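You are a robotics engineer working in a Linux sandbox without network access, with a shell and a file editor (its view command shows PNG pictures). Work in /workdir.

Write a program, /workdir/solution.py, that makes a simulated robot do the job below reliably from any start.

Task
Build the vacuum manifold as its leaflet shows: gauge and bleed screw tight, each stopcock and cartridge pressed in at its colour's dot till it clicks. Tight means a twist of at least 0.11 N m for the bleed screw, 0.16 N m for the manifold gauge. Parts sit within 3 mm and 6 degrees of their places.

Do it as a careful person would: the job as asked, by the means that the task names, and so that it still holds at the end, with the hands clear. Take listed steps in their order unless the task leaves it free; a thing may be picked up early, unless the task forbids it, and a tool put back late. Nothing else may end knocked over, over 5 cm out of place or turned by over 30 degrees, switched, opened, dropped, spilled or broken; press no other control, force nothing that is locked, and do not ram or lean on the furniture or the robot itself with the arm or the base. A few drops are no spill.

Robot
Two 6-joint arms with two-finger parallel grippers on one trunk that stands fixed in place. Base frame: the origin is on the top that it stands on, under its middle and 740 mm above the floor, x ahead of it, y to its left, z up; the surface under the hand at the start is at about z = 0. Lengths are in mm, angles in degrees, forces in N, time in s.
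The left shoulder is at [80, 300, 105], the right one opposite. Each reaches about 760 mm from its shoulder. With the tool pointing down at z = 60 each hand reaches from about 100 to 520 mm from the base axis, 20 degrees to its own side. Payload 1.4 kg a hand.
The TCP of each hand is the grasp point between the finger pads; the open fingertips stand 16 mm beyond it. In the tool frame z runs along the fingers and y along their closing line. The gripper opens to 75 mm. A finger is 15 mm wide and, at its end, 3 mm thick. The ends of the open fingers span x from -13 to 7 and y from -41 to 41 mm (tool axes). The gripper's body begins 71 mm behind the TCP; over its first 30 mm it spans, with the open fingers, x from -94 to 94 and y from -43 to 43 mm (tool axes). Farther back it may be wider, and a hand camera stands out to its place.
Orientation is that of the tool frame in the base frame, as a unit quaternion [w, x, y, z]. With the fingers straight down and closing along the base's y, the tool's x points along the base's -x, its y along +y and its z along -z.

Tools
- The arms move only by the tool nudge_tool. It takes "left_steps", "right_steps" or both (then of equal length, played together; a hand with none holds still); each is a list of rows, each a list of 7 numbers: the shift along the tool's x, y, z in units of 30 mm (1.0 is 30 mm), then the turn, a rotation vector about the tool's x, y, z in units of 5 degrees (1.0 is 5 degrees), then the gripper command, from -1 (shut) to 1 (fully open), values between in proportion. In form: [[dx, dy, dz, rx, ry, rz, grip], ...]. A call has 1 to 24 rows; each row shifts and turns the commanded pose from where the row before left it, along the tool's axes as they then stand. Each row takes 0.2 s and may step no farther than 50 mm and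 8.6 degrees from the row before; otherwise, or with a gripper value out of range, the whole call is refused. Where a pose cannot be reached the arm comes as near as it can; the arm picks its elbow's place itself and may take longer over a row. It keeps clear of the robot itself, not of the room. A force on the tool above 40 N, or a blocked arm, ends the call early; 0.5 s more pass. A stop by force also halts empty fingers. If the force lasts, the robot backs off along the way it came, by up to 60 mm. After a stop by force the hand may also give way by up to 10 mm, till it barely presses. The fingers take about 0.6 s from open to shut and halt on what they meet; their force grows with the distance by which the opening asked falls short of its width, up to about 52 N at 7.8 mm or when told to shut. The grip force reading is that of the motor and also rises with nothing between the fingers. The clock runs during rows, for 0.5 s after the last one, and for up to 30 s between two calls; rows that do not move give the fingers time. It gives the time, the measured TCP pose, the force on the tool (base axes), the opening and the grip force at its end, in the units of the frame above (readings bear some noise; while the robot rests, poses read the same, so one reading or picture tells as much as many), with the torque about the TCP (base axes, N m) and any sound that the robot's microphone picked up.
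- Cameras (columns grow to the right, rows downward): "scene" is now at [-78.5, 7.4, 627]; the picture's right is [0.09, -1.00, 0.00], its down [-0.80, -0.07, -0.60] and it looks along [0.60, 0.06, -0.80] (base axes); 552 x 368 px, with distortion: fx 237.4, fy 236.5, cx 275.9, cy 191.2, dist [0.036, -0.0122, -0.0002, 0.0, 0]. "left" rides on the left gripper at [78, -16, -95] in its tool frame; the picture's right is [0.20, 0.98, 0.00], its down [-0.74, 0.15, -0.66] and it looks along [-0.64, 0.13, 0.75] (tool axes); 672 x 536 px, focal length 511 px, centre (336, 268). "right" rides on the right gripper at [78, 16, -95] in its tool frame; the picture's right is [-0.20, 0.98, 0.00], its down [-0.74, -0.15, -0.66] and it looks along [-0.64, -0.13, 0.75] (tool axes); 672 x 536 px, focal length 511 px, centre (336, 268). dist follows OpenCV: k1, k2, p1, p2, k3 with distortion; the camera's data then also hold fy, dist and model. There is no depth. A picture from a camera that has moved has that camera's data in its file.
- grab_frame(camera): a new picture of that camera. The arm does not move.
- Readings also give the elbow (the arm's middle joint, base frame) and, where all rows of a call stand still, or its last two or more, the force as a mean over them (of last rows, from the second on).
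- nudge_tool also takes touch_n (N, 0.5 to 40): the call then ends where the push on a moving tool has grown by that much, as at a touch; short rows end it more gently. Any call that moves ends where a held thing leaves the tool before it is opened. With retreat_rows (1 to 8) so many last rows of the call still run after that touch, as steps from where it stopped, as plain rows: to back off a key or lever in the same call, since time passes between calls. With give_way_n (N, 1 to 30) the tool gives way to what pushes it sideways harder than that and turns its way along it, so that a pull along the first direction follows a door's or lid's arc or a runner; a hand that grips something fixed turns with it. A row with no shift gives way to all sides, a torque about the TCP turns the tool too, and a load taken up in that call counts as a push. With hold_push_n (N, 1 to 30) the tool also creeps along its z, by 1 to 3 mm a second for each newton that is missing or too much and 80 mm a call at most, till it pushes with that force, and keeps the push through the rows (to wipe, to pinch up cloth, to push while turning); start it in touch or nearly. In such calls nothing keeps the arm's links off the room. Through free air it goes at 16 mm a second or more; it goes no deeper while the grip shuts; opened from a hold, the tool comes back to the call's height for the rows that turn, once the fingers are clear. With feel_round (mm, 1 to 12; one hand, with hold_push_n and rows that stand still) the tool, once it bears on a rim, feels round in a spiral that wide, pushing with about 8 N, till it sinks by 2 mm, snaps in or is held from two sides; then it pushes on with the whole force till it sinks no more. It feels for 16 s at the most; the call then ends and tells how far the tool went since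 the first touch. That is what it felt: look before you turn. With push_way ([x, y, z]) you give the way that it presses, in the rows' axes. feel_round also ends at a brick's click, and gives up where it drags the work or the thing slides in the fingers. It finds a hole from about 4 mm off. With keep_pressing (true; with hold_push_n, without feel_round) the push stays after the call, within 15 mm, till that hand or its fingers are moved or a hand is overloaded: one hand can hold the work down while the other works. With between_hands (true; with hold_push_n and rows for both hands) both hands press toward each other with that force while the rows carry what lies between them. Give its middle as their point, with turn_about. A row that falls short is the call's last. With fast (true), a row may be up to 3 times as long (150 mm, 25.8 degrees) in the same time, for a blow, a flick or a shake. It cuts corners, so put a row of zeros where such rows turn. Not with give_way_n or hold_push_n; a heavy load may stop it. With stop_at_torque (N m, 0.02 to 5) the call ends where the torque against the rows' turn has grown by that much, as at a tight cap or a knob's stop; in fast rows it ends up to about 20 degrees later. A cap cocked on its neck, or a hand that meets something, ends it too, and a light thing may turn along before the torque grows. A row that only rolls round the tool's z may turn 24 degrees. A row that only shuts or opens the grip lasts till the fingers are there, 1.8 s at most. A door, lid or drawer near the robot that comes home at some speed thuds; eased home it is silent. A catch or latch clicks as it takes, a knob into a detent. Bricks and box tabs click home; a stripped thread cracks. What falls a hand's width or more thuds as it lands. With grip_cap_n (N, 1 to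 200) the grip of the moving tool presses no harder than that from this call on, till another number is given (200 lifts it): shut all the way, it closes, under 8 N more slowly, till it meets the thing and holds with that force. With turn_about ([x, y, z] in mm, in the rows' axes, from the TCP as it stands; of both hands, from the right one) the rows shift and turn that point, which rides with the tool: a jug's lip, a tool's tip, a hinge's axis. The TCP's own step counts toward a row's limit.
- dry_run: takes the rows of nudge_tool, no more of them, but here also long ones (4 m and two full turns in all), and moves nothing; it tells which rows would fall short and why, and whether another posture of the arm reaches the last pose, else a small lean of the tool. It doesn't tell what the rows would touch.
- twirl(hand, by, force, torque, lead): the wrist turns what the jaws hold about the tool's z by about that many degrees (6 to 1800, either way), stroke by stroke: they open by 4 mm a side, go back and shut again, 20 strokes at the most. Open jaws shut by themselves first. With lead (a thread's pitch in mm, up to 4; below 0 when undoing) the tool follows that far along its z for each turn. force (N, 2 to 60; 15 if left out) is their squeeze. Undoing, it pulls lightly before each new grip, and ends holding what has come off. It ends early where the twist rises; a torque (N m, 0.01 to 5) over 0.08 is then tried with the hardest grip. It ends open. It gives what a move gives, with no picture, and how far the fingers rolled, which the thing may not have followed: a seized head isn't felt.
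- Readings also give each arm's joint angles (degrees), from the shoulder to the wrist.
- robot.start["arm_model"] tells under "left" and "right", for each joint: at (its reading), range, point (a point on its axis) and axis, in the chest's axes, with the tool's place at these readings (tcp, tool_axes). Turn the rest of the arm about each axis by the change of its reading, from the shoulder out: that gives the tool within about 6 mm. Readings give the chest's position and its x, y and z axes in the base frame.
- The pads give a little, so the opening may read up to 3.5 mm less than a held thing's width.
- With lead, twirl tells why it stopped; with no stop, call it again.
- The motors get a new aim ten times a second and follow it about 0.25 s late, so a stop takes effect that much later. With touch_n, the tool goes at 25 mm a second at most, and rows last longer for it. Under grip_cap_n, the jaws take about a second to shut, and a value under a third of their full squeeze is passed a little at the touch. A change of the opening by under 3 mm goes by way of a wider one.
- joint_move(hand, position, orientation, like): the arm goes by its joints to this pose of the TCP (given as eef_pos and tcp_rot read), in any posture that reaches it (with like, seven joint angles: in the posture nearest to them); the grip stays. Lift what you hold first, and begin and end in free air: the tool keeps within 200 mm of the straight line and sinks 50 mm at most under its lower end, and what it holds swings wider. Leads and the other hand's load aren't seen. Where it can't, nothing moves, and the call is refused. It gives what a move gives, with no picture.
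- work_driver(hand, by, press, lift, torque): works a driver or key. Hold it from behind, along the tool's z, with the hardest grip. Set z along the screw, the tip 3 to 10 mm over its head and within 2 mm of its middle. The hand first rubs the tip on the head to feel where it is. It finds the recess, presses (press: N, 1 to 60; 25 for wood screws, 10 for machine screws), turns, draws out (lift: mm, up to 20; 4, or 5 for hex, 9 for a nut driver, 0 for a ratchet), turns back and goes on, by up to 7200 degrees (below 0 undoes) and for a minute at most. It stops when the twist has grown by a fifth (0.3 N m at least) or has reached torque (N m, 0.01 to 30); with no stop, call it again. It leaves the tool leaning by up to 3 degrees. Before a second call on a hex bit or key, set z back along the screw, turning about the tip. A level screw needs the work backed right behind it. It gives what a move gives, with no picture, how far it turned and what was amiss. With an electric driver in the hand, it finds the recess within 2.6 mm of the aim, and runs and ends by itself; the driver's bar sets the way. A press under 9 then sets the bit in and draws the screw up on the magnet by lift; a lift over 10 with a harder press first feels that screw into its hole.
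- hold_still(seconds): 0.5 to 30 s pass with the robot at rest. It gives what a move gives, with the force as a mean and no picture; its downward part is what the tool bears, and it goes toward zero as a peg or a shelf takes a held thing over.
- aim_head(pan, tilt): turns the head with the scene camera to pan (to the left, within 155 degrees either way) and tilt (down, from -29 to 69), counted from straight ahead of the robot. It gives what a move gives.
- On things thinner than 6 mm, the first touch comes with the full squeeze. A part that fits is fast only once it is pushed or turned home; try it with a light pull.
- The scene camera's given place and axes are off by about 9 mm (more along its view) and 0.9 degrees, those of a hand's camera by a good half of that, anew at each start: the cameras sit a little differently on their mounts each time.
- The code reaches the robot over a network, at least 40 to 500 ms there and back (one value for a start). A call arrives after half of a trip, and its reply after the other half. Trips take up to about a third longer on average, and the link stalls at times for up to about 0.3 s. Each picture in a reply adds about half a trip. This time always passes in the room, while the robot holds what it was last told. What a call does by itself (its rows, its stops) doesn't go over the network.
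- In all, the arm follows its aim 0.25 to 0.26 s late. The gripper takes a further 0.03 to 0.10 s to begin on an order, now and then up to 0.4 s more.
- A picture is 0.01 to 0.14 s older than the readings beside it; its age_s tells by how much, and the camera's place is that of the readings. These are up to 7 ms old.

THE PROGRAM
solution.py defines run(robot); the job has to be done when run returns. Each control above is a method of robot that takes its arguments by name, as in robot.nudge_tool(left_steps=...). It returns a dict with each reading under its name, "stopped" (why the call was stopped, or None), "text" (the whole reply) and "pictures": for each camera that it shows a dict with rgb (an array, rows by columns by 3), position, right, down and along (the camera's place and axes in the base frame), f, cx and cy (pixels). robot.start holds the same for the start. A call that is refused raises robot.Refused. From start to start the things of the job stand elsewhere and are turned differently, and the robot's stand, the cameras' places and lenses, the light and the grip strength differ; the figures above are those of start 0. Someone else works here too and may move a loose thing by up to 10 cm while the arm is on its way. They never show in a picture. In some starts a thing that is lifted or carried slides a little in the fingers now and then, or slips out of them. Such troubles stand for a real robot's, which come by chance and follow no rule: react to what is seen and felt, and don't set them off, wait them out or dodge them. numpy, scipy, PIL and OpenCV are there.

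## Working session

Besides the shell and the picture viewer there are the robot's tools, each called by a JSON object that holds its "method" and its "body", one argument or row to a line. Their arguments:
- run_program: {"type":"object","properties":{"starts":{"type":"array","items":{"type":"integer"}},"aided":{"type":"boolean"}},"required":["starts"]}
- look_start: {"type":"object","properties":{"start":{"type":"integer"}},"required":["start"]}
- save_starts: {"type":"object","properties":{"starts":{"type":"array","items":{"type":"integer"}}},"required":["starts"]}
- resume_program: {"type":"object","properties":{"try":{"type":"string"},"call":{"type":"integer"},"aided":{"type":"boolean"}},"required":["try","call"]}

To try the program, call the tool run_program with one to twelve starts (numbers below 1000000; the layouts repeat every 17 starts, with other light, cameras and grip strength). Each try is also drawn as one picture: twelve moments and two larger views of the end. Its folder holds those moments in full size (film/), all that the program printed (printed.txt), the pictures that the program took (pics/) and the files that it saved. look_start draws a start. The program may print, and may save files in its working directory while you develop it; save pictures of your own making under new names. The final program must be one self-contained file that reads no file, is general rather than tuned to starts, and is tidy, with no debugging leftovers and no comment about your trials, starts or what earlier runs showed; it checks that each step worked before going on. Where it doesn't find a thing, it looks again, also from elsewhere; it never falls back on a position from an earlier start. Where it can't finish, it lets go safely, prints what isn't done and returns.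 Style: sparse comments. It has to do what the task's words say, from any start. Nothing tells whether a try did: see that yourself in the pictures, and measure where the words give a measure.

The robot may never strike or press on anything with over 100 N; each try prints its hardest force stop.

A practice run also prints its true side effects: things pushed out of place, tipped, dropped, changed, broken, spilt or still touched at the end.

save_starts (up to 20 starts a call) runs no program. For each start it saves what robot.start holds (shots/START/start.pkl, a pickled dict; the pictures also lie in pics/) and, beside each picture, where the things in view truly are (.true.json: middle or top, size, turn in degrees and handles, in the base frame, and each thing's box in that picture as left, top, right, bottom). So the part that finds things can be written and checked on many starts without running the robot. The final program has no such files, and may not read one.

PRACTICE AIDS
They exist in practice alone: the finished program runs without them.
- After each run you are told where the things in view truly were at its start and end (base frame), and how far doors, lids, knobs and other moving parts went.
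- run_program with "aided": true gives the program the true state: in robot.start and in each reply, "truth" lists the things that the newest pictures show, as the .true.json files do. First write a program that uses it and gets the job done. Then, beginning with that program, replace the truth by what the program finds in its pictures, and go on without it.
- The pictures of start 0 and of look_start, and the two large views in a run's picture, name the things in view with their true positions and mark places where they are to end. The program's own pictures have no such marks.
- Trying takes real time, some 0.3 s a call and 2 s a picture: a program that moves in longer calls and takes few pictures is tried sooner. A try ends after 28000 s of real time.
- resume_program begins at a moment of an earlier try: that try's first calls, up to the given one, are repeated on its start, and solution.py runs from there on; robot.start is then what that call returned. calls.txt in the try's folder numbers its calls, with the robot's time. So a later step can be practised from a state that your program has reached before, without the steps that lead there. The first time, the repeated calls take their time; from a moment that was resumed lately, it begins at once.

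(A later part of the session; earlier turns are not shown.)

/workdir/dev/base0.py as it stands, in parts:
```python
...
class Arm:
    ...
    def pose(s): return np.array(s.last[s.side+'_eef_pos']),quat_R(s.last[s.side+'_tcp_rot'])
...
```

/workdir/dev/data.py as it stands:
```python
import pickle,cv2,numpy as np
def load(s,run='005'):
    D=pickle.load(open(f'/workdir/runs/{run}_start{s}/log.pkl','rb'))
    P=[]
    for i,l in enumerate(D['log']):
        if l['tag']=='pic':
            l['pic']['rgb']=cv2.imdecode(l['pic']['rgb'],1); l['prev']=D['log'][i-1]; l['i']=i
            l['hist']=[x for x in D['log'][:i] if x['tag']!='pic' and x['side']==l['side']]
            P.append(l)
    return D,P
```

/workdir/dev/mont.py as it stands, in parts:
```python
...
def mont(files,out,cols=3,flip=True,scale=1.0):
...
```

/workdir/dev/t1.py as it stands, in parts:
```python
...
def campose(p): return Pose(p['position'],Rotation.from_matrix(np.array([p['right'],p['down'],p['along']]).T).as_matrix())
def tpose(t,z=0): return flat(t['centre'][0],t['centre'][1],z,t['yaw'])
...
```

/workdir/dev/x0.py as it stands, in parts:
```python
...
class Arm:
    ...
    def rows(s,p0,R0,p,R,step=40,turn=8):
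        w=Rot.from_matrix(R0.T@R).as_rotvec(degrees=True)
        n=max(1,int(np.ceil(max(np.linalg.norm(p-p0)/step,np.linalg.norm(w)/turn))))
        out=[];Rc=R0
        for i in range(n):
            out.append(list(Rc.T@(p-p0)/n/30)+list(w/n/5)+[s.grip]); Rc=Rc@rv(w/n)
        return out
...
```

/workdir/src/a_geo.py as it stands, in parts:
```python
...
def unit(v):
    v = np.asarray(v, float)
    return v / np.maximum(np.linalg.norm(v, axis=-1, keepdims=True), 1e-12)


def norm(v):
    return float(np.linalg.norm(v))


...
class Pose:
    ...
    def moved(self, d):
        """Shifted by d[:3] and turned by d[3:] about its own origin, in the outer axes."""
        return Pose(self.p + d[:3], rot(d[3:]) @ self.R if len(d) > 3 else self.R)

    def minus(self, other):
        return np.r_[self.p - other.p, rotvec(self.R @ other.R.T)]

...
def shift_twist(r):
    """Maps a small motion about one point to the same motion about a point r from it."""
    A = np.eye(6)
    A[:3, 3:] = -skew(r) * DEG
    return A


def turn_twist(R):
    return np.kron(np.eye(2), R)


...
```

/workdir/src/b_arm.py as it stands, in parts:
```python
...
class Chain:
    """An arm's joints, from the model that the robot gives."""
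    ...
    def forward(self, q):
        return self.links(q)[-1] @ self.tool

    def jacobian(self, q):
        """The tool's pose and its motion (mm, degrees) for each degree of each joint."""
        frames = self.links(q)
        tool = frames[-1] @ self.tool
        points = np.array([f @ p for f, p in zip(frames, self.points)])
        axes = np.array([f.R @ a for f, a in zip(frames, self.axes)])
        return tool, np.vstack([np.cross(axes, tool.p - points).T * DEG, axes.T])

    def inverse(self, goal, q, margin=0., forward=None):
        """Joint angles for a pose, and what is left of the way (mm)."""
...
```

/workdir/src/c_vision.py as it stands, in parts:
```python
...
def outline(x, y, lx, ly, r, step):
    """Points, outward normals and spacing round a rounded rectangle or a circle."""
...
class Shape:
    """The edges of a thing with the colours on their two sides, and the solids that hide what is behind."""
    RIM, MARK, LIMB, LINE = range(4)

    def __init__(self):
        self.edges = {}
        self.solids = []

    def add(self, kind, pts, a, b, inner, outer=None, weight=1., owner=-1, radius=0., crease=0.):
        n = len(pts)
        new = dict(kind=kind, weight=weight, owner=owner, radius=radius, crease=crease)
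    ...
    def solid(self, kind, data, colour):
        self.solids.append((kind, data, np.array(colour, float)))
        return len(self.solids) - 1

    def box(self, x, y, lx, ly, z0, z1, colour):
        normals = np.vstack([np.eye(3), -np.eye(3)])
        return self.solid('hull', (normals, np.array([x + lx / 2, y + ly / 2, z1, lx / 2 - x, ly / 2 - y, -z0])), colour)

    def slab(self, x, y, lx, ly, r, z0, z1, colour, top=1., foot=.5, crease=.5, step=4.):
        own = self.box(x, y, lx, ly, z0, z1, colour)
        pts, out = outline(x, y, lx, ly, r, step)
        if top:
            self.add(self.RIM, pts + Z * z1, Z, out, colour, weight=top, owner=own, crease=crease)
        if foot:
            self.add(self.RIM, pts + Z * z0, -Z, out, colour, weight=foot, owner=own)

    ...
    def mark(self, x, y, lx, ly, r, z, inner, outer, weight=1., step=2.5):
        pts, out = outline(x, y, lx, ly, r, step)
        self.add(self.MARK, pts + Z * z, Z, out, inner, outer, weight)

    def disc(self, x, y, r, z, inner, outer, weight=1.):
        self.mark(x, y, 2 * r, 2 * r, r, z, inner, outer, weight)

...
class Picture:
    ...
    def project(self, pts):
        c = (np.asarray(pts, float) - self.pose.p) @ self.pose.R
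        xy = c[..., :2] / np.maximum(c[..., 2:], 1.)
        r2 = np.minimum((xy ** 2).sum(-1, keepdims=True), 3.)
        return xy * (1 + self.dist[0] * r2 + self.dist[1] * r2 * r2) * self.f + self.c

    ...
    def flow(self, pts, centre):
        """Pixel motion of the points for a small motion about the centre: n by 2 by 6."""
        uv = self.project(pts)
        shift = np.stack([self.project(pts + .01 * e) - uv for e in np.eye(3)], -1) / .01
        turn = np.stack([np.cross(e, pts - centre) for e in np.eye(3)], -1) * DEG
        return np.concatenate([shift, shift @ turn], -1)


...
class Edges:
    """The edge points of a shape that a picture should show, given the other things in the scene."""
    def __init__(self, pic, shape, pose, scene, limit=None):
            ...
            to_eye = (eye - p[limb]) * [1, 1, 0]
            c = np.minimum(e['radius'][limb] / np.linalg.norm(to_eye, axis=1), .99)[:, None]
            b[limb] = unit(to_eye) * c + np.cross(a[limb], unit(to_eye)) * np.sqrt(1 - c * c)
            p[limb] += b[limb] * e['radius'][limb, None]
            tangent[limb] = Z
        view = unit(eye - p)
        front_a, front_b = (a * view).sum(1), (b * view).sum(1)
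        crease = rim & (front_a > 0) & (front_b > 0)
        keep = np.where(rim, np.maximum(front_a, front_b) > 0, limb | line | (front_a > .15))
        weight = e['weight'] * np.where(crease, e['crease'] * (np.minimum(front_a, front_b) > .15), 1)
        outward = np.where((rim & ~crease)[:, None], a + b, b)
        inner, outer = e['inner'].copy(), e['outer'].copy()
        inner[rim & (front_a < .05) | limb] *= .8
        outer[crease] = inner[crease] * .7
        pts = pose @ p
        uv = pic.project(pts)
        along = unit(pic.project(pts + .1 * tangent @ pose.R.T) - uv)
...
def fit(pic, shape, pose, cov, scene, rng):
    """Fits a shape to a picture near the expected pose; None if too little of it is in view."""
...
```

```bash
cd /workdir && cat > dev/gshapes.py <<'EOF'
TABLE=(95,120,150); WHITE=(232,230,224); GREY=(75,76,78); DARK=(40,40,42); ORANGE=(240,115,30); BEIGE=(205,188,150); AMBER=(140,55,30)
COLOURS={'red':(200,35,30),'yellow':(235,180,30),'green':(35,130,50),'blue':(30,55,175)}
G=dict(p0=-99,pitch=36,xs=49,xg=98,ldy=-20.5,ldr=5,lz0=5,lr=4,hr=3.2,hs=3.2,hg=5.2,hz=1,hr2=4.4,hg2=6.4,
 bz=12,br=8,bdy=-36.5,bdr=5,blx=78,bll=80,blw=10,pkx=-45,pkl=137,pkw=33,pll=241,plw=49,plz=16,
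 ir=4,ih=9.5,ihz=1,ih2=10.5,
 f_tx=6.5,f_tz=15.5,f_ty=0,f_oy=1.5,f_ox=6.5,f_oz=15.5,f_fx=-3.6,f_fz=15.5,f_fy=0,f_rx=-25,f_ry=0,f_kx=5.7,f_ky=6.4,f_kz=-9.2,f_sx=3,f_sy=23)
def half(s,x,y,r,z,near,inner,outer,w=1):
    pts,out=outline(x,y,2*r,2*r,r,2.)
    s.add(s.MARK,pts+Z*z,Z,out,inner,outer,w)
def lid_shape(g):
    s=Shape(); s.slab(0,0,250,58,g['lr'],g['lz0'],17,WHITE,foot=.3)
    for i,c in enumerate(COLOURS.values()):
        x=g['p0']+i*g['pitch']; s.disc(x,g['ldy'],g['ldr'],17,c,WHITE)
    return s
def base_shape(g):
    s=Shape(); s.slab(0,0,268,88,g['br'],0,g['bz'],GREY,foot=.3,crease=.3)
    for i,c in enumerate(COLOURS.values()):
        s.disc(g['p0']+i*g['pitch'],g['bdy'],g['bdr'],g['bz'],c,GREY)
    s.mark(g['blx'],g['bdy'],g['bll'],g['blw'],0,g['bz'],WHITE,GREY,1,4)
    s.box(0,0,g['pll'],g['plw'],0,17,GREY)
    s.mark(g['pkx'],0,g['pkl'],g['pkw'],0,18,DARK,GREY,.7,4)
    return s
def insert_shape(g):
    s=Shape(); s.slab(0,0,136,32,g['ir'],0,18,ORANGE,step=3)
    for i in range(4): s.disc((i-1.5)*g['pitch'],0,g['ih'],18-g['ihz'],(120,40,15),ORANGE,.5)
    return s
def finger_shape(g,w):
    s=Shape()
    for f in (1,-1):
        m=np.array([1,f,1]); o=np.array([0,f*w/2,0])
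        root=np.array([g['f_rx'],g['f_ry'],-45]); far=np.array([g['f_fx'],g['f_fy'],g['f_fz']]); tip=np.array([g['f_tx'],g['f_ty'],g['f_tz']]); ot=np.array([g['f_ox'],g['f_oy'],g['f_oz']])
        kink=np.array([g['f_kx'],g['f_ky'],g['f_kz']]); sh=np.array([g['f_sx'],g['f_sy'],-42])
        for a,b,n,out in [(far,root,25,[-1,-1,0]),(far,tip,8,[0,-1,.3]),(tip,ot,3,[0,0,1]),(ot,kink,14,[0,1,0]),(kink,sh,18,[0,1,0])]:
            t=np.linspace(.12,.88,n)[:,None]; T=unit(b-a); B=unit(np.array(out)-T*(T@out))
            s.add(s.WIRE,(a+(b-a)*t)*m+o,np.cross(T,B)*m,B*m,(45,45,47),(130,140,155))
    return s
def finger_solid(w,grow=1.5):
    from scipy.spatial import ConvexHull
    s=Shape()
    for f in (1,-1):
        for pts in ([[7,0,16],[-4,0,16],[7,2.5,16],[-4,2.5,16],[7,6.5,-9],[-13,6.5,-9],[-13,0,-9],[7,0,-9]],[[7,6.5,-9],[-13,6.5,-9],[-13,0,-9],[7,0,-9],[7,25,-47],[-27,25,-47],[-35,0,-70],[8,0,-70],[8,25,-70]]):
            h=ConvexHull(np.array(pts)*[1,f,1]+[0,f*w/2,0]).equations; h=np.unique(h.round(4),axis=0)
            s.solid('hull',(h[:,:3],grow-h[:,3]),DARK)
    s.box(-40,0,100,130,-110,-62,DARK)
    return s
EOF
python3 - <<'EOF'
s=open('/workdir/src/c_vision.py').read()
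s=s.replace("RIM, MARK, LIMB, LINE = range(4)","RIM, MARK, LIMB, LINE, WIRE = range(5)")
s=s.replace("limb | line | (front_a > .15))","(kind != Shape.MARK) | (front_a > .15))")
open('/workdir/src/c_vision.py','w').write(s)
EOF
cat > dev/ba.py <<'EOF'
exec(open('dev/t1.py').read().split("if __name__")[0]); exec(open('dev/gshapes.py').read())
import scipy.sparse as sp, scipy.sparse.linalg as spl, json, os
def qpose(r,s):
    q=r[s+'_tcp_rot']; return Pose(r[s+'_eef_pos'],Rotation.from_quat(q[1:]+q[:1]).as_matrix())
def nominal(side):
    sg=1 if side=='left' else -1
    return Pose([77.8,-15.9*sg,-95],Rotation.from_matrix(np.array([[.2028*sg,.9792,0],[-.7381,.1528*sg,-.6572],[-.6435,.1333*sg,.7537]]).T).as_matrix())
def draw(pic,fits,extra=()):
    a=pic.rgb.astype(np.uint8)[:,:,::-1].copy(); k=2
    a=cv2.resize(a,None,fx=k,fy=k,interpolation=cv2.INTER_CUBIC)
    for f in fits:
        if f is None: continue
        e=f.edges if hasattr(f,'edges') else f
        w=f.weight/ (f.weight.max()+1e-9)/np.maximum(e.weight,.01) if hasattr(f,'edges') else np.ones(e.n)*-1
        for uv,ww in zip(e.uv,w): cv2.circle(a,tuple(((uv+.5)*k*4-2).astype(int)),5,(255,0,255) if ww<0 else (0,255,0) if ww>.3 else (0,0,255),-1,cv2.LINE_AA,2)
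    return a
def limbpts(shape,idx,eye):
    e=shape.edges; p=e['p'][idx].copy(); l=e['kind'][idx]==Shape.LIMB
    if l.any():
        te=(eye-p[l])*[1,1,0]; r=e['radius'][idx][l]; c=(r/np.linalg.norm(te,axis=1))[:,None]
        p[l]+=(unit(te)*c+np.cross(e['a'][idx][l],unit(te))*np.sqrt(1-c*c))*r[:,None]
    return p
def bundle(obs,cams,bodies,build,G,keys,iters=3,gs=3.):
    """obs: (cam id, body id, shape key, pic, idx, target uv, normal, w). cams/bodies: id -> [pose, prior pose, cov]"""
    ci={k:len(keys)+6*i for i,k in enumerate(cams)}; bi={k:len(keys)+6*len(cams)+6*i for i,k in enumerate(bodies)}
    N=len(keys)+6*len(cams)+6*len(bodies)
    for it in range(iters):
        sk=set(o[2] for o in obs)
        S={k:build(k,G) for k in sk}; dS=[{k:build(k,{**G,p:G[p]+1e-3}) for k in sk} for p in keys]
        H=np.zeros((N,N)); b=np.zeros(N); ss=0;nn=0
        for c,bd,k,pic,idx,tg,nr,w in obs:
            pic.pose=cams[c][0]; po=bodies[bd][0]; eye=po.inv()@pic.pose.p
            P0=limbpts(S[k],idx,eye); pts=po@P0; r=((tg-pic.project(pts))*nr).sum(1)
            Jb=np.einsum('nk,nkj->nj',nr,pic.flow(pts,po.p)); Jc=-Jb@shift_twist(po.p-pic.pose.p)
            Jg=np.zeros((len(r),len(keys)))
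            for j,d in enumerate(dS):
                if len(d[k].edges['p'])==len(S[k].edges['p']): Jg[:,j]=(((limbpts(d[k],idx,eye)-P0)@po.R.T/1e-3)*Jb[:,:3]).sum(1)
            J=np.hstack([Jg,Jc,Jb]); ww=w/(1+(r/1.)**2); ii=np.r_[np.arange(len(keys)),ci[c]+np.arange(6),bi[bd]+np.arange(6)]
            H[np.ix_(ii,ii)]+=J.T@(ww[:,None]*J); b[ii]+=J.T@(ww*r); ss+=(ww*r*r).sum(); nn+=ww.sum()
        Hd=H.copy()
        for D_,ix in((cams,ci),(bodies,bi)):
            for k,(po,pr,cov) in D_.items():
                I=np.linalg.inv(cov); s=slice(ix[k],ix[k]+6); H[s,s]+=I; b[s]-=I@po.minus(pr)
        H[:len(keys),:len(keys)]+=np.eye(len(keys))/gs**2
        C=np.linalg.inv(H); x=C@b
        newG={**G,**{p:G[p]+x[j] for j,p in enumerate(keys)}}
        if any(len(build(k,newG).edges['p'])!=len(S[k].edges['p']) for k in sk): it=iters
        G.update(newG)
        for D_,ix in((cams,ci),(bodies,bi)):
            for k in D_: D_[k][0]=D_[k][0].moved(x[ix[k]:ix[k]+6])
        if it==iters: break
    print('rms',(ss/nn)**.5,{p:'%.2f(%.2f)'%(G[p],C[j,j]**.5) for j,p in enumerate(keys)})
    return {k:Hd[ci[k]:ci[k]+6,ci[k]:ci[k]+6] for k in cams}
def toobs(c,b,k,pic,f):
    m=f.weight>.02; e=f.edges
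    light=Picture.__new__(Picture); light.__dict__.update({a:v for a,v in pic.__dict__.items() if a not in('rgb','blurs')})
    return (c,b,k,light,e.index[m],(e.uv+e.normal*f.found[:,None])[m],e.normal[m],f.weight[m])
if os.path.exists('dev/G.json'): G.update(json.load(open('dev/G.json')))
def saveG(keys):
    old=json.load(open('dev/G.json')) if os.path.exists('dev/G.json') else {}
    json.dump({**old,**{k:float(G[k]) for k in keys}},open('dev/G.json','w'))
EOF
cat > dev/t3.py <<'EOF'
exec(open('dev/ba.py').read())
rng=np.random.default_rng(0)
pics=[]
for s in range(17):
    st=pickle.load(open(f'shots/{s}/start.pkl','rb'))
    for side in ['left','right']: pics.append(((s,side),75,st['pictures'][side]))
for s in [0,3,7,10]:
    D,P=load(s)
    for i in [0,1,36,37]: pics.append(((s,P[i]['side']),75 if i%36==0 else 48.75,P[i]['pic']))
mc=np.diag([4,4,5,.5,.5,.5])**2
cams={k:[nominal(k[1]),nominal(k[1]),mc] for k,_,_ in pics}; bodies={0:[Pose(),Pose(),np.eye(6)*1e-6]}
keys=[k for k in G if k.startswith('f_')]
for rnd in range(3):
    obs=[];ims=[];sh=[]
    for k,w,d in pics:
        pic=Picture(d,cams[k][0]); A=shift_twist(-pic.pose.p)
        f=fit(pic,finger_shape(G,w),Pose(),A@(mc if rnd<2 else mc/25)@A.T+np.eye(6)*.01,[],rng); sh.append(f.share)
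        if f.share>.4: obs.append(toobs(k,0,w,pic,f))
        if k[0] in(1,3) and len(ims)<6: ims.append(draw(pic,[f])[280:,:])
        cams[k][0]=f.pose.inv()@cams[k][0]
    print(np.array(sh))
    bundle(obs,cams,bodies,lambda w,g:finger_shape(g,w),G,keys)
saveG(keys)
d=np.array([turn_twist(c[1].R.T)@c[0].minus(c[1]) for c in cams.values()]); print(d.mean(0),d.std(0))
pickle.dump({k:(c[0].p,c[0].R) for k,c in cams.items()},open('dev/mounts.pkl','wb'))
mont(ims[:4],'v/a.png',2,False,.7)
EOF
time python3 dev/t3.py
```

```text
[0.45 0.56 0.43 0.53 0.55 0.47 0.55 0.49 0.46 0.56 0.55 0.52 0.51 0.53 0.41 0.55 0.46 0.56 0.49 0.57 0.55 0.53 0.48 0.53 0.44 0.54 0.54 0.54 0.39 0.56 0.57 0.44 0.57 0.51 0.51 0.51 0.46 0.47 0.61
 0.54 0.52 0.62 0.55 0.6  0.45 0.5  0.54 0.48 0.56 0.62]
rms 0.44644665209306017 {'f_tx': '3.72(0.65)', 'f_tz': '16.34(0.71)', 'f_ty': '0.84(0.08)', 'f_oy': '2.99(0.07)', 'f_ox': '3.88(0.63)', 'f_oz': '15.58(0.70)', 'f_fx': '-5.93(0.68)', 'f_fz': '15.70(0.70)', 'f_fy': '0.45(0.07)', 'f_rx': '-25.36(0.76)', 'f_ry': '-0.31(0.07)', 'f_kx': '3.91(0.62)', 'f_ky': '7.81(0.06)', 'f_kz': '-11.75(0.68)', 'f_sx': '4.08(0.62)', 'f_sy': '20.31(0.34)'}
[0.54 0.58 0.61 0.6  0.61 0.52 0.61 0.65 0.53 0.61 0.61 0.59 0.54 0.61 0.46 0.61 0.55 0.56 0.54 0.55 0.62 0.6  0.57 0.58 0.55 0.58 0.62 0.6  0.48 0.64 0.61 0.57 0.61 0.58 0.61 0.65 0.59 0.51 0.69
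 0.71 0.58 0.77 0.61 0.76 0.49 0.65 0.61 0.62 0.61 0.68]
rms 0.3776935836731339 {'f_tx': '3.13(0.63)', 'f_tz': '15.95(0.69)', 'f_ty': '0.68(0.07)', 'f_oy': '3.39(0.06)', 'f_ox': '3.23(0.62)', 'f_oz': '15.89(0.69)', 'f_fx': '-7.53(0.66)', 'f_fz': '15.74(0.69)', 'f_fy': '0.49(0.05)', 'f_rx': '-24.41(0.77)', 'f_ry': '-1.10(0.08)', 'f_kx': '3.69(0.61)', 'f_ky': '8.06(0.06)', 'f_kz': '-12.20(0.69)', 'f_sx': '4.18(0.61)', 'f_sy': '20.07(0.31)'}
[0.61 0.63 0.65 0.6  0.62 0.77 0.63 0.79 0.58 0.62 0.62 0.67 0.61 0.63 0.43 0.63 0.66 0.56 0.59 0.55 0.62 0.62 0.55 0.6  0.6  0.64 0.6  0.63 0.52 0.72 0.63 0.68 0.62 0.65 0.54 0.68 0.61 0.53 0.81
 0.7  0.6  0.74 0.64 0.77 0.58 0.65 0.61 0.68 0.64 0.71]
rms 0.3290844475276146 {'f_tx': '2.96(0.63)', 'f_tz': '17.54(0.76)', 'f_ty': '0.58(0.06)', 'f_oy': '3.30(0.06)', 'f_ox': '3.50(0.62)', 'f_oz': '17.66(0.75)', 'f_fx': '-9.41(0.65)', 'f_fz': '17.45(0.75)', 'f_fy': '0.51(0.05)', 'f_rx': '-24.27(0.77)', 'f_ry': '-1.62(0.08)', 'f_kx': '3.96(0.61)', 'f_ky': '8.02(0.05)', 'f_kz': '-10.62(0.75)', 'f_sx': '4.43(0.61)', 'f_sy': '20.73(0.32)'}
[ 0.02  0.28 -0.65 -0.02  0.01  0.09] [2.91 3.28 6.33 0.38 0.53 0.46]
real	1m7.989s
user	1m1.512s
sys	0m1.610s
```

View /workdir/v/a.png

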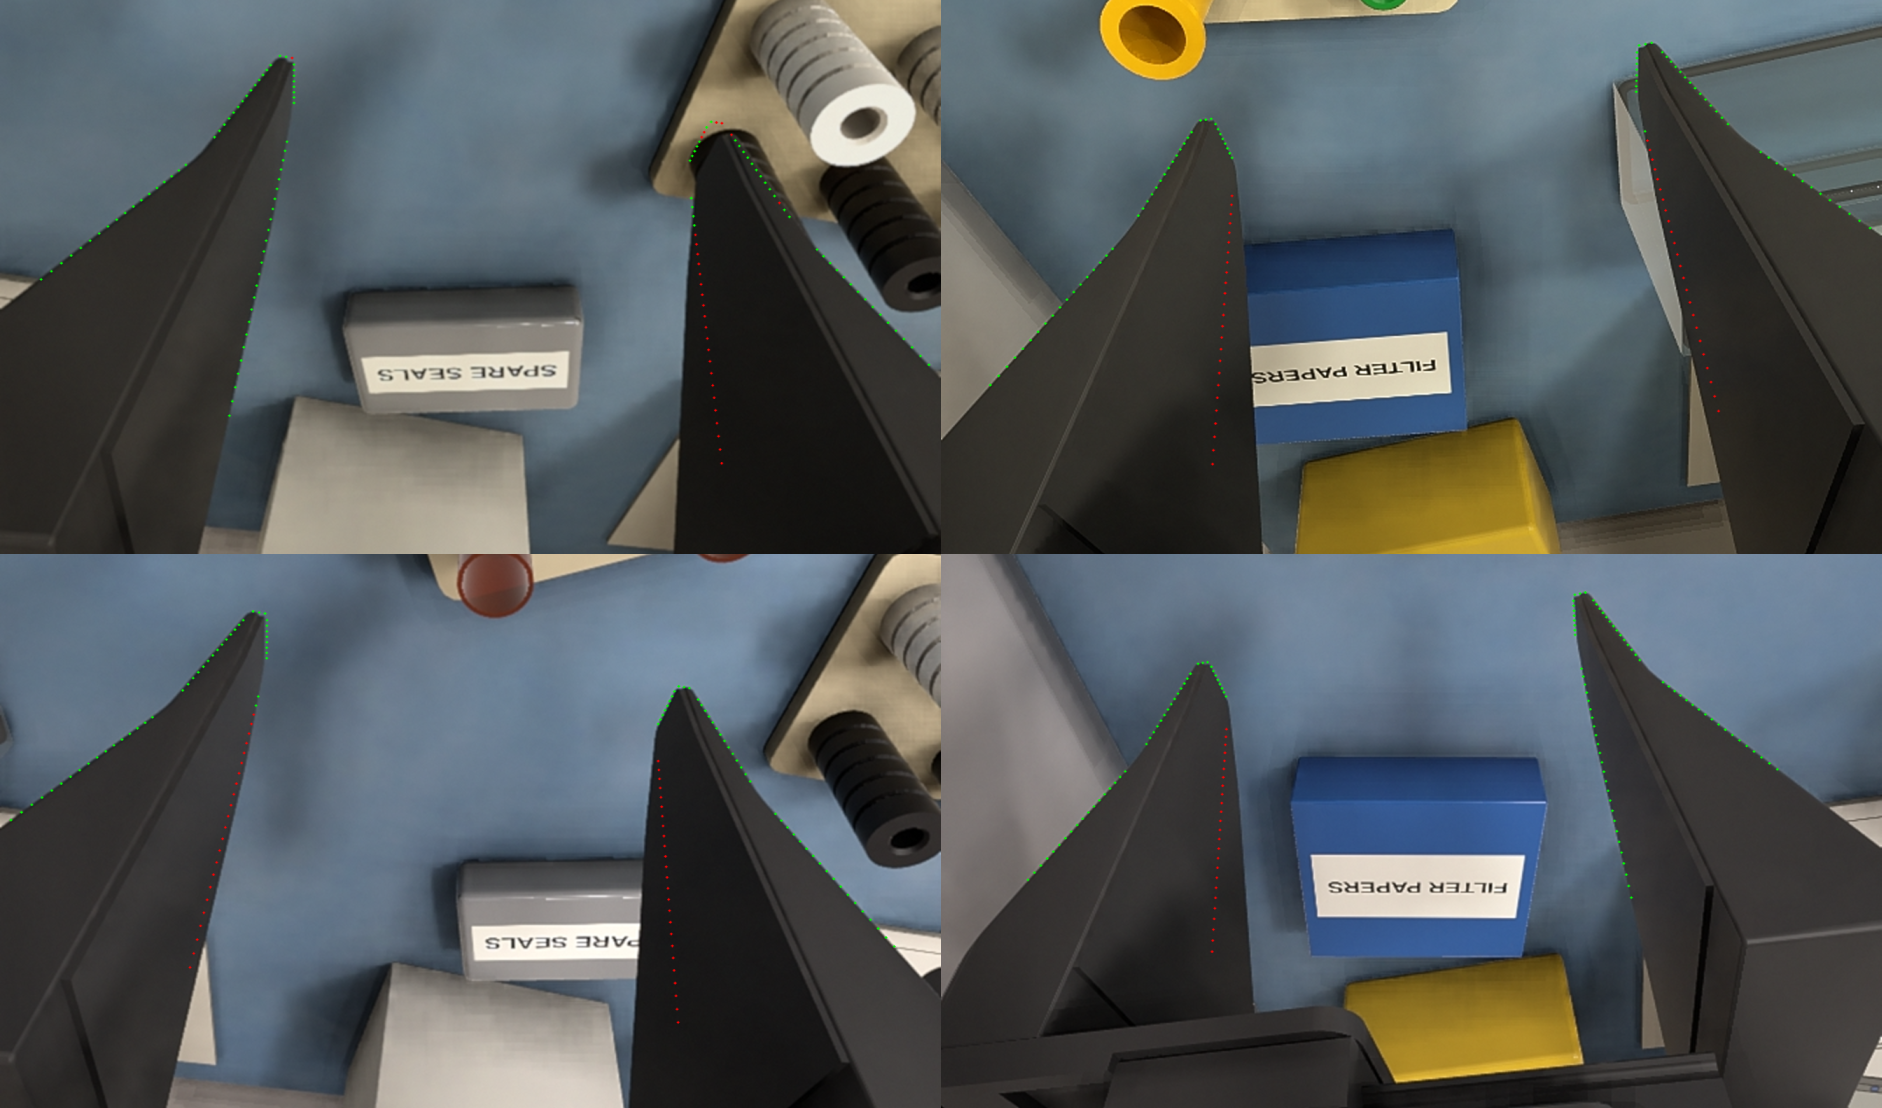

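```bash
cd /workdir && python3 - <<'EOF'
import json
g=json.load(open('dev/G.json')); g.update(f_rx=-36,f_ry=0.5); json.dump(g,open('dev/G.json','w'))
EOF
sed -i 's/range(3):/range(4):/; s/print(np.array(sh))/print(np.percentile(sh,[0,10,50,100]))/' dev/t3.py; python3 dev/t3.py | tail -3
```

```text
[0.77 0.84 0.91 1.  ]
rms 0.24902003139390705 {'f_tx': '2.97(0.63)', 'f_tz': '17.63(0.75)', 'f_ty': '0.68(0.06)', 'f_oy': '3.18(0.05)', 'f_ox': '4.17(0.62)', 'f_oz': '16.88(0.74)', 'f_fx': '-9.35(0.63)', 'f_fz': '14.50(0.74)', 'f_fy': '-0.07(0.04)', 'f_rx': '-61.87(0.88)', 'f_ry': '3.20(0.06)', 'f_kx': '4.48(0.61)', 'f_ky': '7.95(0.05)', 'f_kz': '-10.95(0.74)', 'f_sx': '4.87(0.61)', 'f_sy': '20.63(0.32)'}
[ 0.02 -0.1  -0.17  0.01 -0.05  0.02] [2.8  3.16 5.97 0.36 0.26 0.22]
```

```bash
cd /workdir && python3 - <<'EOF'
s=open('dev/gshapes.py').read()
a=s.index("        for pts in ([[7,0,16]"); b=s.index("            h=ConvexHull")
s=s[:a]+"        for pts in ([[4,0,17],[-9.5,0,15],[4,3,17],[-9.5,3,15],[4.5,8,-11],[-31,8,-11],[-31,1,-11],[4.5,0,-11]],[[4.5,8,-11],[-31,8,-11],[-31,1,-11],[4.5,0,-11],[5,24,-48],[-64,24,-48],[-64,3,-48],[5,2,-70],[5,24,-70],[-64,24,-70],[-64,3,-70]]):\n"+s[b:]
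s=s.replace("s.box(-40,0,100,130,-110,-62,DARK)","s.box(-45,0,100,130,-110,-66,DARK)")
open('dev/gshapes.py','w').write(s)
EOF
cat > dev/t4.py <<'EOF'
exec(open('dev/ba.py').read())
rng=np.random.default_rng(0)
M={k:Pose(*v) for k,v in pickle.load(open('dev/mounts.pkl','rb')).items()}
B={'manifold lid':lid_shape,'manifold base':base_shape,'vial insert':insert_shape}
cams={};bodies={};obs=[];ims=[];meta={}
S={k:b(G) for k,b in B.items()}; FS=finger_solid(75)
for s in [0,3,7,10]:
    D,P=load(s); T={t['name']:t for t in D['start']['truth']}
    for k in B: bodies[(s,k)]=[tpose(T[k]),tpose(T[k]),np.diag([.3,.3,.01,.01,.01,.3])**2]
    for side in ['right','left']:
      ch=Chain(D['start'],side); dq=np.zeros(6); C=np.eye(6)*2.5**2
      for i,l in enumerate(P):
        if l['side']!=side or i%36<4: continue
        tool=campose(l['pic'])@nominal(side).inv(); q,_=ch.inverse(tool,l['q'])
        tt,J=ch.jacobian(q+dq); cam=tt@M[(s,side)]; J=shift_twist(cam.p-tt.p)@J
        N=np.diag([2,2,2,.8,.8,.8])**2; cov=J@C@J.T+N; cam0=cam
        pic=Picture(l['pic'],cam); fs=[]; I=np.linalg.inv(cov); Im=np.zeros((6,6))
        sc=lambda:[(FS,pic.pose@M[(s,side)].inv())]+[(S[k],bodies[(s,k)][0]) for k in B]
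        order=sorted(B,key=lambda k:-Edges(pic,S[k],bodies[(s,k)][0],sc()).n)
        for k in order:
            po=bodies[(s,k)][0]; A=shift_twist(po.p-pic.pose.p)
            if Edges(pic,S[k],po,sc()).n<(30 if fs else 100): continue
            f=fit(pic,S[k],po,A@np.linalg.inv(I)@A.T+np.diag([.7,.7,.2,.1,.1,.5])**2,sc(),rng)
            if f is None or f.share<.55: print('bad',s,i,k,f and f.share); continue
            fs.append(f); obs.append(toobs((s,i),(s,k),k,pic,f)); 
            if len(fs)==1: pic.pose=po@f.pose.inv()@pic.pose
            I=I+A.T@f.info@A
        if fs:
            cams[(s,i)]=[pic.pose,cam0,np.diag([20,20,20,8,8,8.])**2]
            Rm=N+np.linalg.inv(I); K=C@J.T@np.linalg.inv(J@C@J.T+Rm); dq=dq+K@pic.pose.minus(cam0); C=C-K@J@C
            meta[(s,i)]=dict(side=side,q=q,qc=l['qc'],hist=[(np.array(h['r'][side+'_joint angles'])[JOINTS]) for h in l['hist']])
            if s==7 and len(ims)<6 and i%3==0: ims.append(draw(pic,fs))
      print(s,side,dq)
keys='p0 pitch ldy ldr lz0 bz bdy bdr blx bll blw pkx pkl pkw ih ihz'.split()
H=bundle(obs,cams,bodies,lambda k,g:B[k](g),G,keys); saveG(keys)
pickle.dump((dict((k,(c[0].p,c[0].R,H[k],meta[k])) for k,c in cams.items()),{k:(b[0].p,b[0].R) for k,b in bodies.items()}),open('dev/cams.pkl','wb'))
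mont(ims,'v/a.png',3,True,.5)
EOF
time python3 dev/t4.py
```

```text
bad 0 10 manifold lid 0.1616161616161616
0 right [ 1.06 -1.13  1.63 -1.99  0.99 -0.19]
bad 0 47 manifold base 0.5254716981132076
0 left [-0.93  1.54 -1.24  2.71  1.75  0.39]
bad 3 9 manifold base 0.17187499999999997
bad 3 23 manifold base 0.522184300341297
bad 3 29 manifold base 0.3295292439372324
3 right [-0.77  1.84 -1.29  2.43  0.69 -2.93]
bad 3 55 manifold base 0.5154777927321669
3 left [-1.17  1.4  -0.81  1.8  -0.43 -1.97]
bad 7 19 manifold base 0.26229508196721313
7 right [-1.15  0.41  0.49  0.77 -1.43 -2.04]
bad 7 43 manifold base 0.15328467153284667
bad 7 44 manifold base 0.24901185770750975
bad 7 54 manifold base 0.3111111111111111
bad 7 55 manifold base 0.0
bad 7 65 manifold base 0.3333333333333333
7 left [ 0.96 -1.25  1.91 -2.35  0.62  1.49]
bad 10 9 manifold base 0.4437229437229436
bad 10 21 manifold base 0.44607190412782954
10 right [-0.91  1.51 -0.68  2.46  2.   -0.56]
10 left [-0.03 -0.03  0.79 -0.17  0.78  2.92]
rms 0.32393034795377723 {'p0': '-99.21(0.02)', 'pitch': '36.05(0.01)', 'ldy': '-20.76(0.01)', 'ldr': '4.98(0.00)', 'lz0': '6.43(0.04)', 'bz': '10.97(0.01)', 'bdy': '-36.56(0.01)', 'bdr': '5.21(0.01)', 'blx': '78.08(0.05)', 'bll': '80.39(0.09)', 'blw': '10.00(3.00)', 'pkx': '-45.16(0.03)', 'pkl': '137.68(0.04)', 'pkw': '33.63(0.01)', 'ih': '9.46(0.01)', 'ihz': '1.32(0.03)'}
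real	2m23.582s
user	2m26.288s
sys	0m3.185s
```

View /workdir/v/a.png

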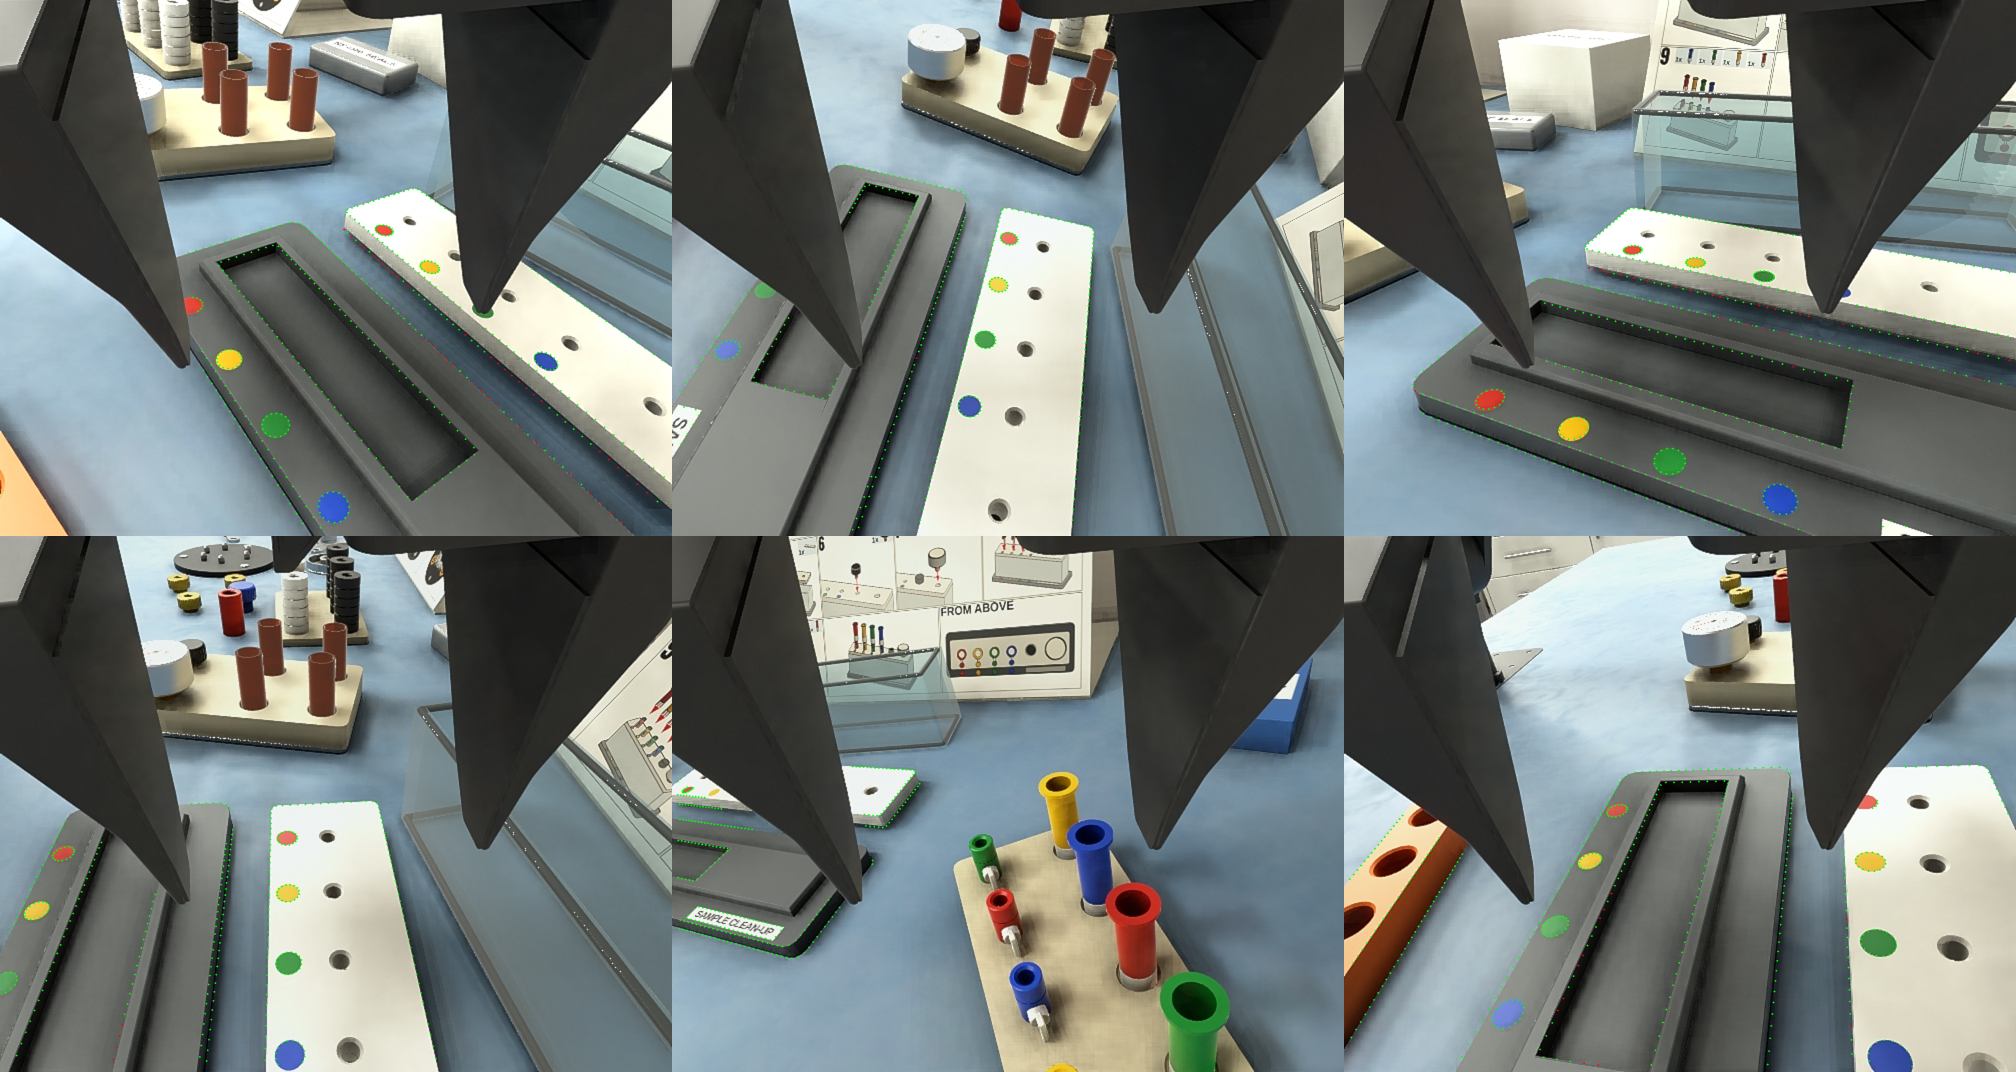

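```bash
cd /workdir && python3 dev/t4.py | tail -1; cat > dev/t5.py <<'EOF'
exec(open('dev/ba.py').read())
from scipy.optimize import least_squares
M={k:Pose(*v) for k,v in pickle.load(open('dev/mounts.pkl','rb')).items()}
C,Bd=pickle.load(open('dev/cams.pkl','rb'))
for s in [0,3,7,10]:
  st=pickle.load(open(f'shots/{s}/start.pkl','rb'))
  for side in ['right','left']:
    ch=Chain(st,side); rows=[]
    for (ss,i),(p,R,H,m) in C.items():
        if ss!=s or m['side']!=side: continue
        Cv=np.linalg.inv(H+np.eye(6)*1e-6)
        if np.trace(Cv[:3,:3])**.5>1: continue
        tool=Pose(p,R)@M[(s,side)].inv(); qt,_=ch.inverse(tool,m['q'])
        h=np.array(m['hist']); d=np.zeros(6)
        for j in range(6):
            b=0
            for a in np.diff(h[:,j]): b=np.clip(b+a,-.3,.3)
            d[j]=b/.3
        rows.append((m['q'],qt-m['q'],d,tool.minus(ch.forward(m['q']))))
    q,e,d,w=[np.array(x) for x in zip(*rows)]
    print(s,side,len(q),'mean',e.mean(0),'std',e.std(0),' tool',w.mean(0),w.std(0))
    if s==3 and side=='right':
        for r in rows: print(r[0].round(0),r[1],r[2].round(1),r[3])
EOF
python3 dev/t5.py
```

```text
rms 0.3042031885030015 {'p0': '-99.22(0.02)', 'pitch': '36.06(0.01)', 'ldy': '-20.77(0.01)', 'ldr': '4.99(0.00)', 'lz0': '6.89(0.02)', 'bz': '10.94(0.01)', 'bdy': '-36.55(0.01)', 'bdr': '5.22(0.01)', 'blx': '78.11(0.05)', 'bll': '80.42(0.09)', 'blw': '10.00(3.00)', 'pkx': '-45.17(0.02)', 'pkl': '137.72(0.04)', 'pkw': '33.64(0.01)', 'ih': '9.45(0.02)', 'ihz': '1.41(0.08)'}
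0 right 21 mean [ 1.29 -1.08  1.42 -1.75  1.33  0.07] std [0.26 0.25 0.56 0.46 0.17 0.33]  tool [-1.94  3.92  0.3   0.17 -1.91  1.  ] [1.57 0.78 1.08 0.33 0.23 0.13]
0 left 25 mean [-0.95  2.06 -2.08  3.38  1.85  0.44] std [0.34 0.51 1.17 0.65 0.29 0.32]  tool [ 4.83 11.97 -3.45  3.61  0.78  1.56] [2.73 2.64 1.73 0.48 0.73 0.17]
3 right 22 mean [-0.81  2.44 -2.34  3.37  0.8  -3.05] std [0.34 0.54 1.3  0.78 0.25 0.24]  tool [  4.3  -10.2   -5.42  -3.74   1.26   2.1 ] [2.66 1.35 1.08 0.41 0.59 0.2 ]
[ 68.  34.  69.  80. 116.  72.] [-1.    2.06 -1.45  2.54  0.84 -2.98] [ 1.  1. -1.  1.  1.  1.] [  5.99 -11.32  -5.1   -4.37   1.19   1.72]
[ 61.  34.  63.  82. 101.  33.] [-0.59  2.36 -2.18  3.2   0.91 -2.92] [-1.  1. -1.  1. -1. -1.] [ 4.22 -9.86 -4.21 -3.88  1.15  2.27]
[58. 20. 79. 69. 89. 10.] [-0.69  2.15 -1.6   3.2   0.82 -3.27] [-1. -1.  1. -1. -1. -1.] [  4.16 -10.69  -6.07  -3.87   0.85   2.38]
[47. 31. 66. 67. 90. 22.] [-0.43  2.66 -3.01  4.    0.55 -3.07] [-1.  1. -1. -1.  1.  1.] [ 1.05 -9.24 -6.53 -3.57  1.58  2.41]
[47. 32. 64. 67. 91. 21.] [-0.4   2.79 -3.2   4.12  0.52 -2.96] [-1.  1. -1. -1.  1. -1.] [ 0.86 -8.86 -7.17 -3.62  1.63  2.31]
[ 49.  32.  66.  71. 102.  64.] [-0.67  2.72 -2.97  3.79  0.56 -2.86] [1. 1. 1. 1. 1. 1.] [  1.47 -10.14  -7.3   -3.79   1.94   2.  ]
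[ 78.   0. 107.  65.  99.  -1.] [-1.8   1.45  0.1   2.1   0.79 -3.88] [ 1. -1.  1. -1. -1. -1.] [ 10.58 -12.83  -4.68  -4.44  -0.15   1.94]
[ 63.  18.  80.  72.  98. -33.] [-1.21  1.83 -0.94  2.54  0.71 -3.16] [ 1.  1. -1.  1.  1. -1.] [  7.42 -10.4   -5.38  -3.95   0.82   1.8 ]
[ 62.  27.  77.  71. 105.  50.] [-0.64  2.03 -1.52  3.01  0.72 -3.11] [-0.7  1.  -1.  -1.   1.   1. ] [  2.82 -11.41  -5.22  -4.24   1.27   2.31]
[ 55.  35.  68.  77.  81. -71.] [-0.61  2.38 -2.57  3.32  1.24 -2.88] [-1.  1. -1.  1. -1. -1.] [ 5.58 -7.23 -4.47 -2.87  0.62  2.26]
[ 51.  49.  46.  80. 112.  55.] [-0.38  3.67 -5.2   4.91  0.63 -2.81] [-1.  1. -1.  1.  1.  1.] [ 0.48 -9.09 -5.03 -3.95  2.21  2.18]
[ 52.  50.  45.  81. 114.  56.] [-0.77  3.72 -5.24  4.87  0.67 -2.88] [ 1.  1. -1.  1.  1.  1.] [  3.   -11.28  -5.19  -4.03   2.19   1.83]
[57. 11. 99. 71. 80. 54.] [-1.1   2.   -1.19  2.78  1.28 -3.13] [ 1. -1.  1. -1. -1.  1.] [  5.04 -11.4   -4.58  -3.2    0.77   2.05]
[ 58.  36.  69.  75. 105.  74.] [-0.89  2.47 -2.42  3.3   0.82 -2.89] [ 1.  1. -1.  1.  1.  1.] [  4.07 -11.36  -5.72  -3.88   1.55   1.91]
[52. 36. 68. 70. 83.  2.] [-0.6   2.52 -2.67  3.81  1.01 -3.09] [-1.   0.7 -1.  -1.  -1.  -1. ] [  3.84 -10.52  -5.22  -3.36   1.07   2.4 ]
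[56. 11. 92. 67. 94.  5.] [-1.14  1.99 -0.91  2.38  0.66 -3.24] [ 1. -1.  1. -1.  1.  1.] [  5.32 -11.15  -5.87  -3.69   1.18   1.95]
[ 49.  35.  68.  65. 100.   2.] [-0.47  2.66 -3.13  4.    0.56 -2.93] [-1.  1. -1. -1.  1. -1.] [ 1.85 -8.94 -4.51 -3.75  1.9   2.26]
[ 48.  37.  66.  65. 100.   2.] [-0.51  2.72 -3.19  3.97  0.62 -2.95] [-1.   1.  -1.  -0.3  1.  -1. ] [ 2.28 -9.25 -4.98 -3.77  1.86  2.24]
[ 54.  37.  55.  79. 106.  77.] [-0.69  3.06 -3.51  4.05  0.63 -2.82] [ 1.  1. -1.  1.  1.  1.] [  2.24 -10.2   -8.01  -4.13   1.82   1.92]
[ 67.  15.  87.  83.  87. -55.] [-1.24  1.96 -0.87  2.19  1.34 -3.15] [ 1. -1.  1.  1. -1. -1.] [ 9.36 -7.65 -3.89 -3.27  0.35  2.04]
[ 53.  39.  60.  84.  88. -19.] [-0.94  2.39 -2.43  3.03  1.15 -2.85] [ 1.  1. -1.  1. -1. -1.] [ 7.26 -9.77 -3.86 -2.9   0.98  1.97]
[57. 21. 81. 67. 90.  4.] [-1.08  2.11 -1.47  3.06  0.65 -3.37] [ 1. -1.  1. -1.  1.  1.] [  5.84 -11.9   -6.27  -3.74   1.03   2.13]
3 left 22 mean [-1.09  1.43 -0.99  2.02 -0.35 -1.88] std [0.26 0.23 0.68 0.45 0.2  0.2 ]  tool [ 2.07  7.52 -3.73  1.84  1.73 -0.77] [2.   1.37 1.31 0.57 0.51 0.24]
7 right 23 mean [-0.98  0.54  0.2   1.07 -0.94 -1.9 ] std [0.17 0.17 0.53 0.38 0.19 0.23]  tool [ 0.49 -6.97 -4.56 -0.93  1.51  1.  ] [1.56 1.7  1.45 0.76 0.36 0.25]
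7 left 23 mean [ 1.15 -1.42  2.07 -2.32  0.95  1.8 ] std [0.34 0.39 0.6  0.43 0.2  0.4 ]  tool [-3.4  -4.46 -0.24 -0.95 -1.65  0.77] [1.19 1.04 1.35 0.33 0.2  0.17]
10 right 23 mean [-1.09  2.08 -1.63  3.33  2.11 -0.42] std [0.59 0.57 1.36 0.96 0.31 0.5 ]  tool [  6.26 -12.94  -5.24  -4.25   0.34  -0.95] [2.6  1.52 2.42 0.25 0.82 0.19]
10 left 25 mean [ 0.02 -0.06  0.76 -0.07  0.87  2.74] std [0.23 0.22 0.21 0.2  0.36 0.28]  tool [-1.67  3.   -2.87  0.82 -0.14  2.71] [1.12 1.53 1.54 0.49 0.53 0.15]
```

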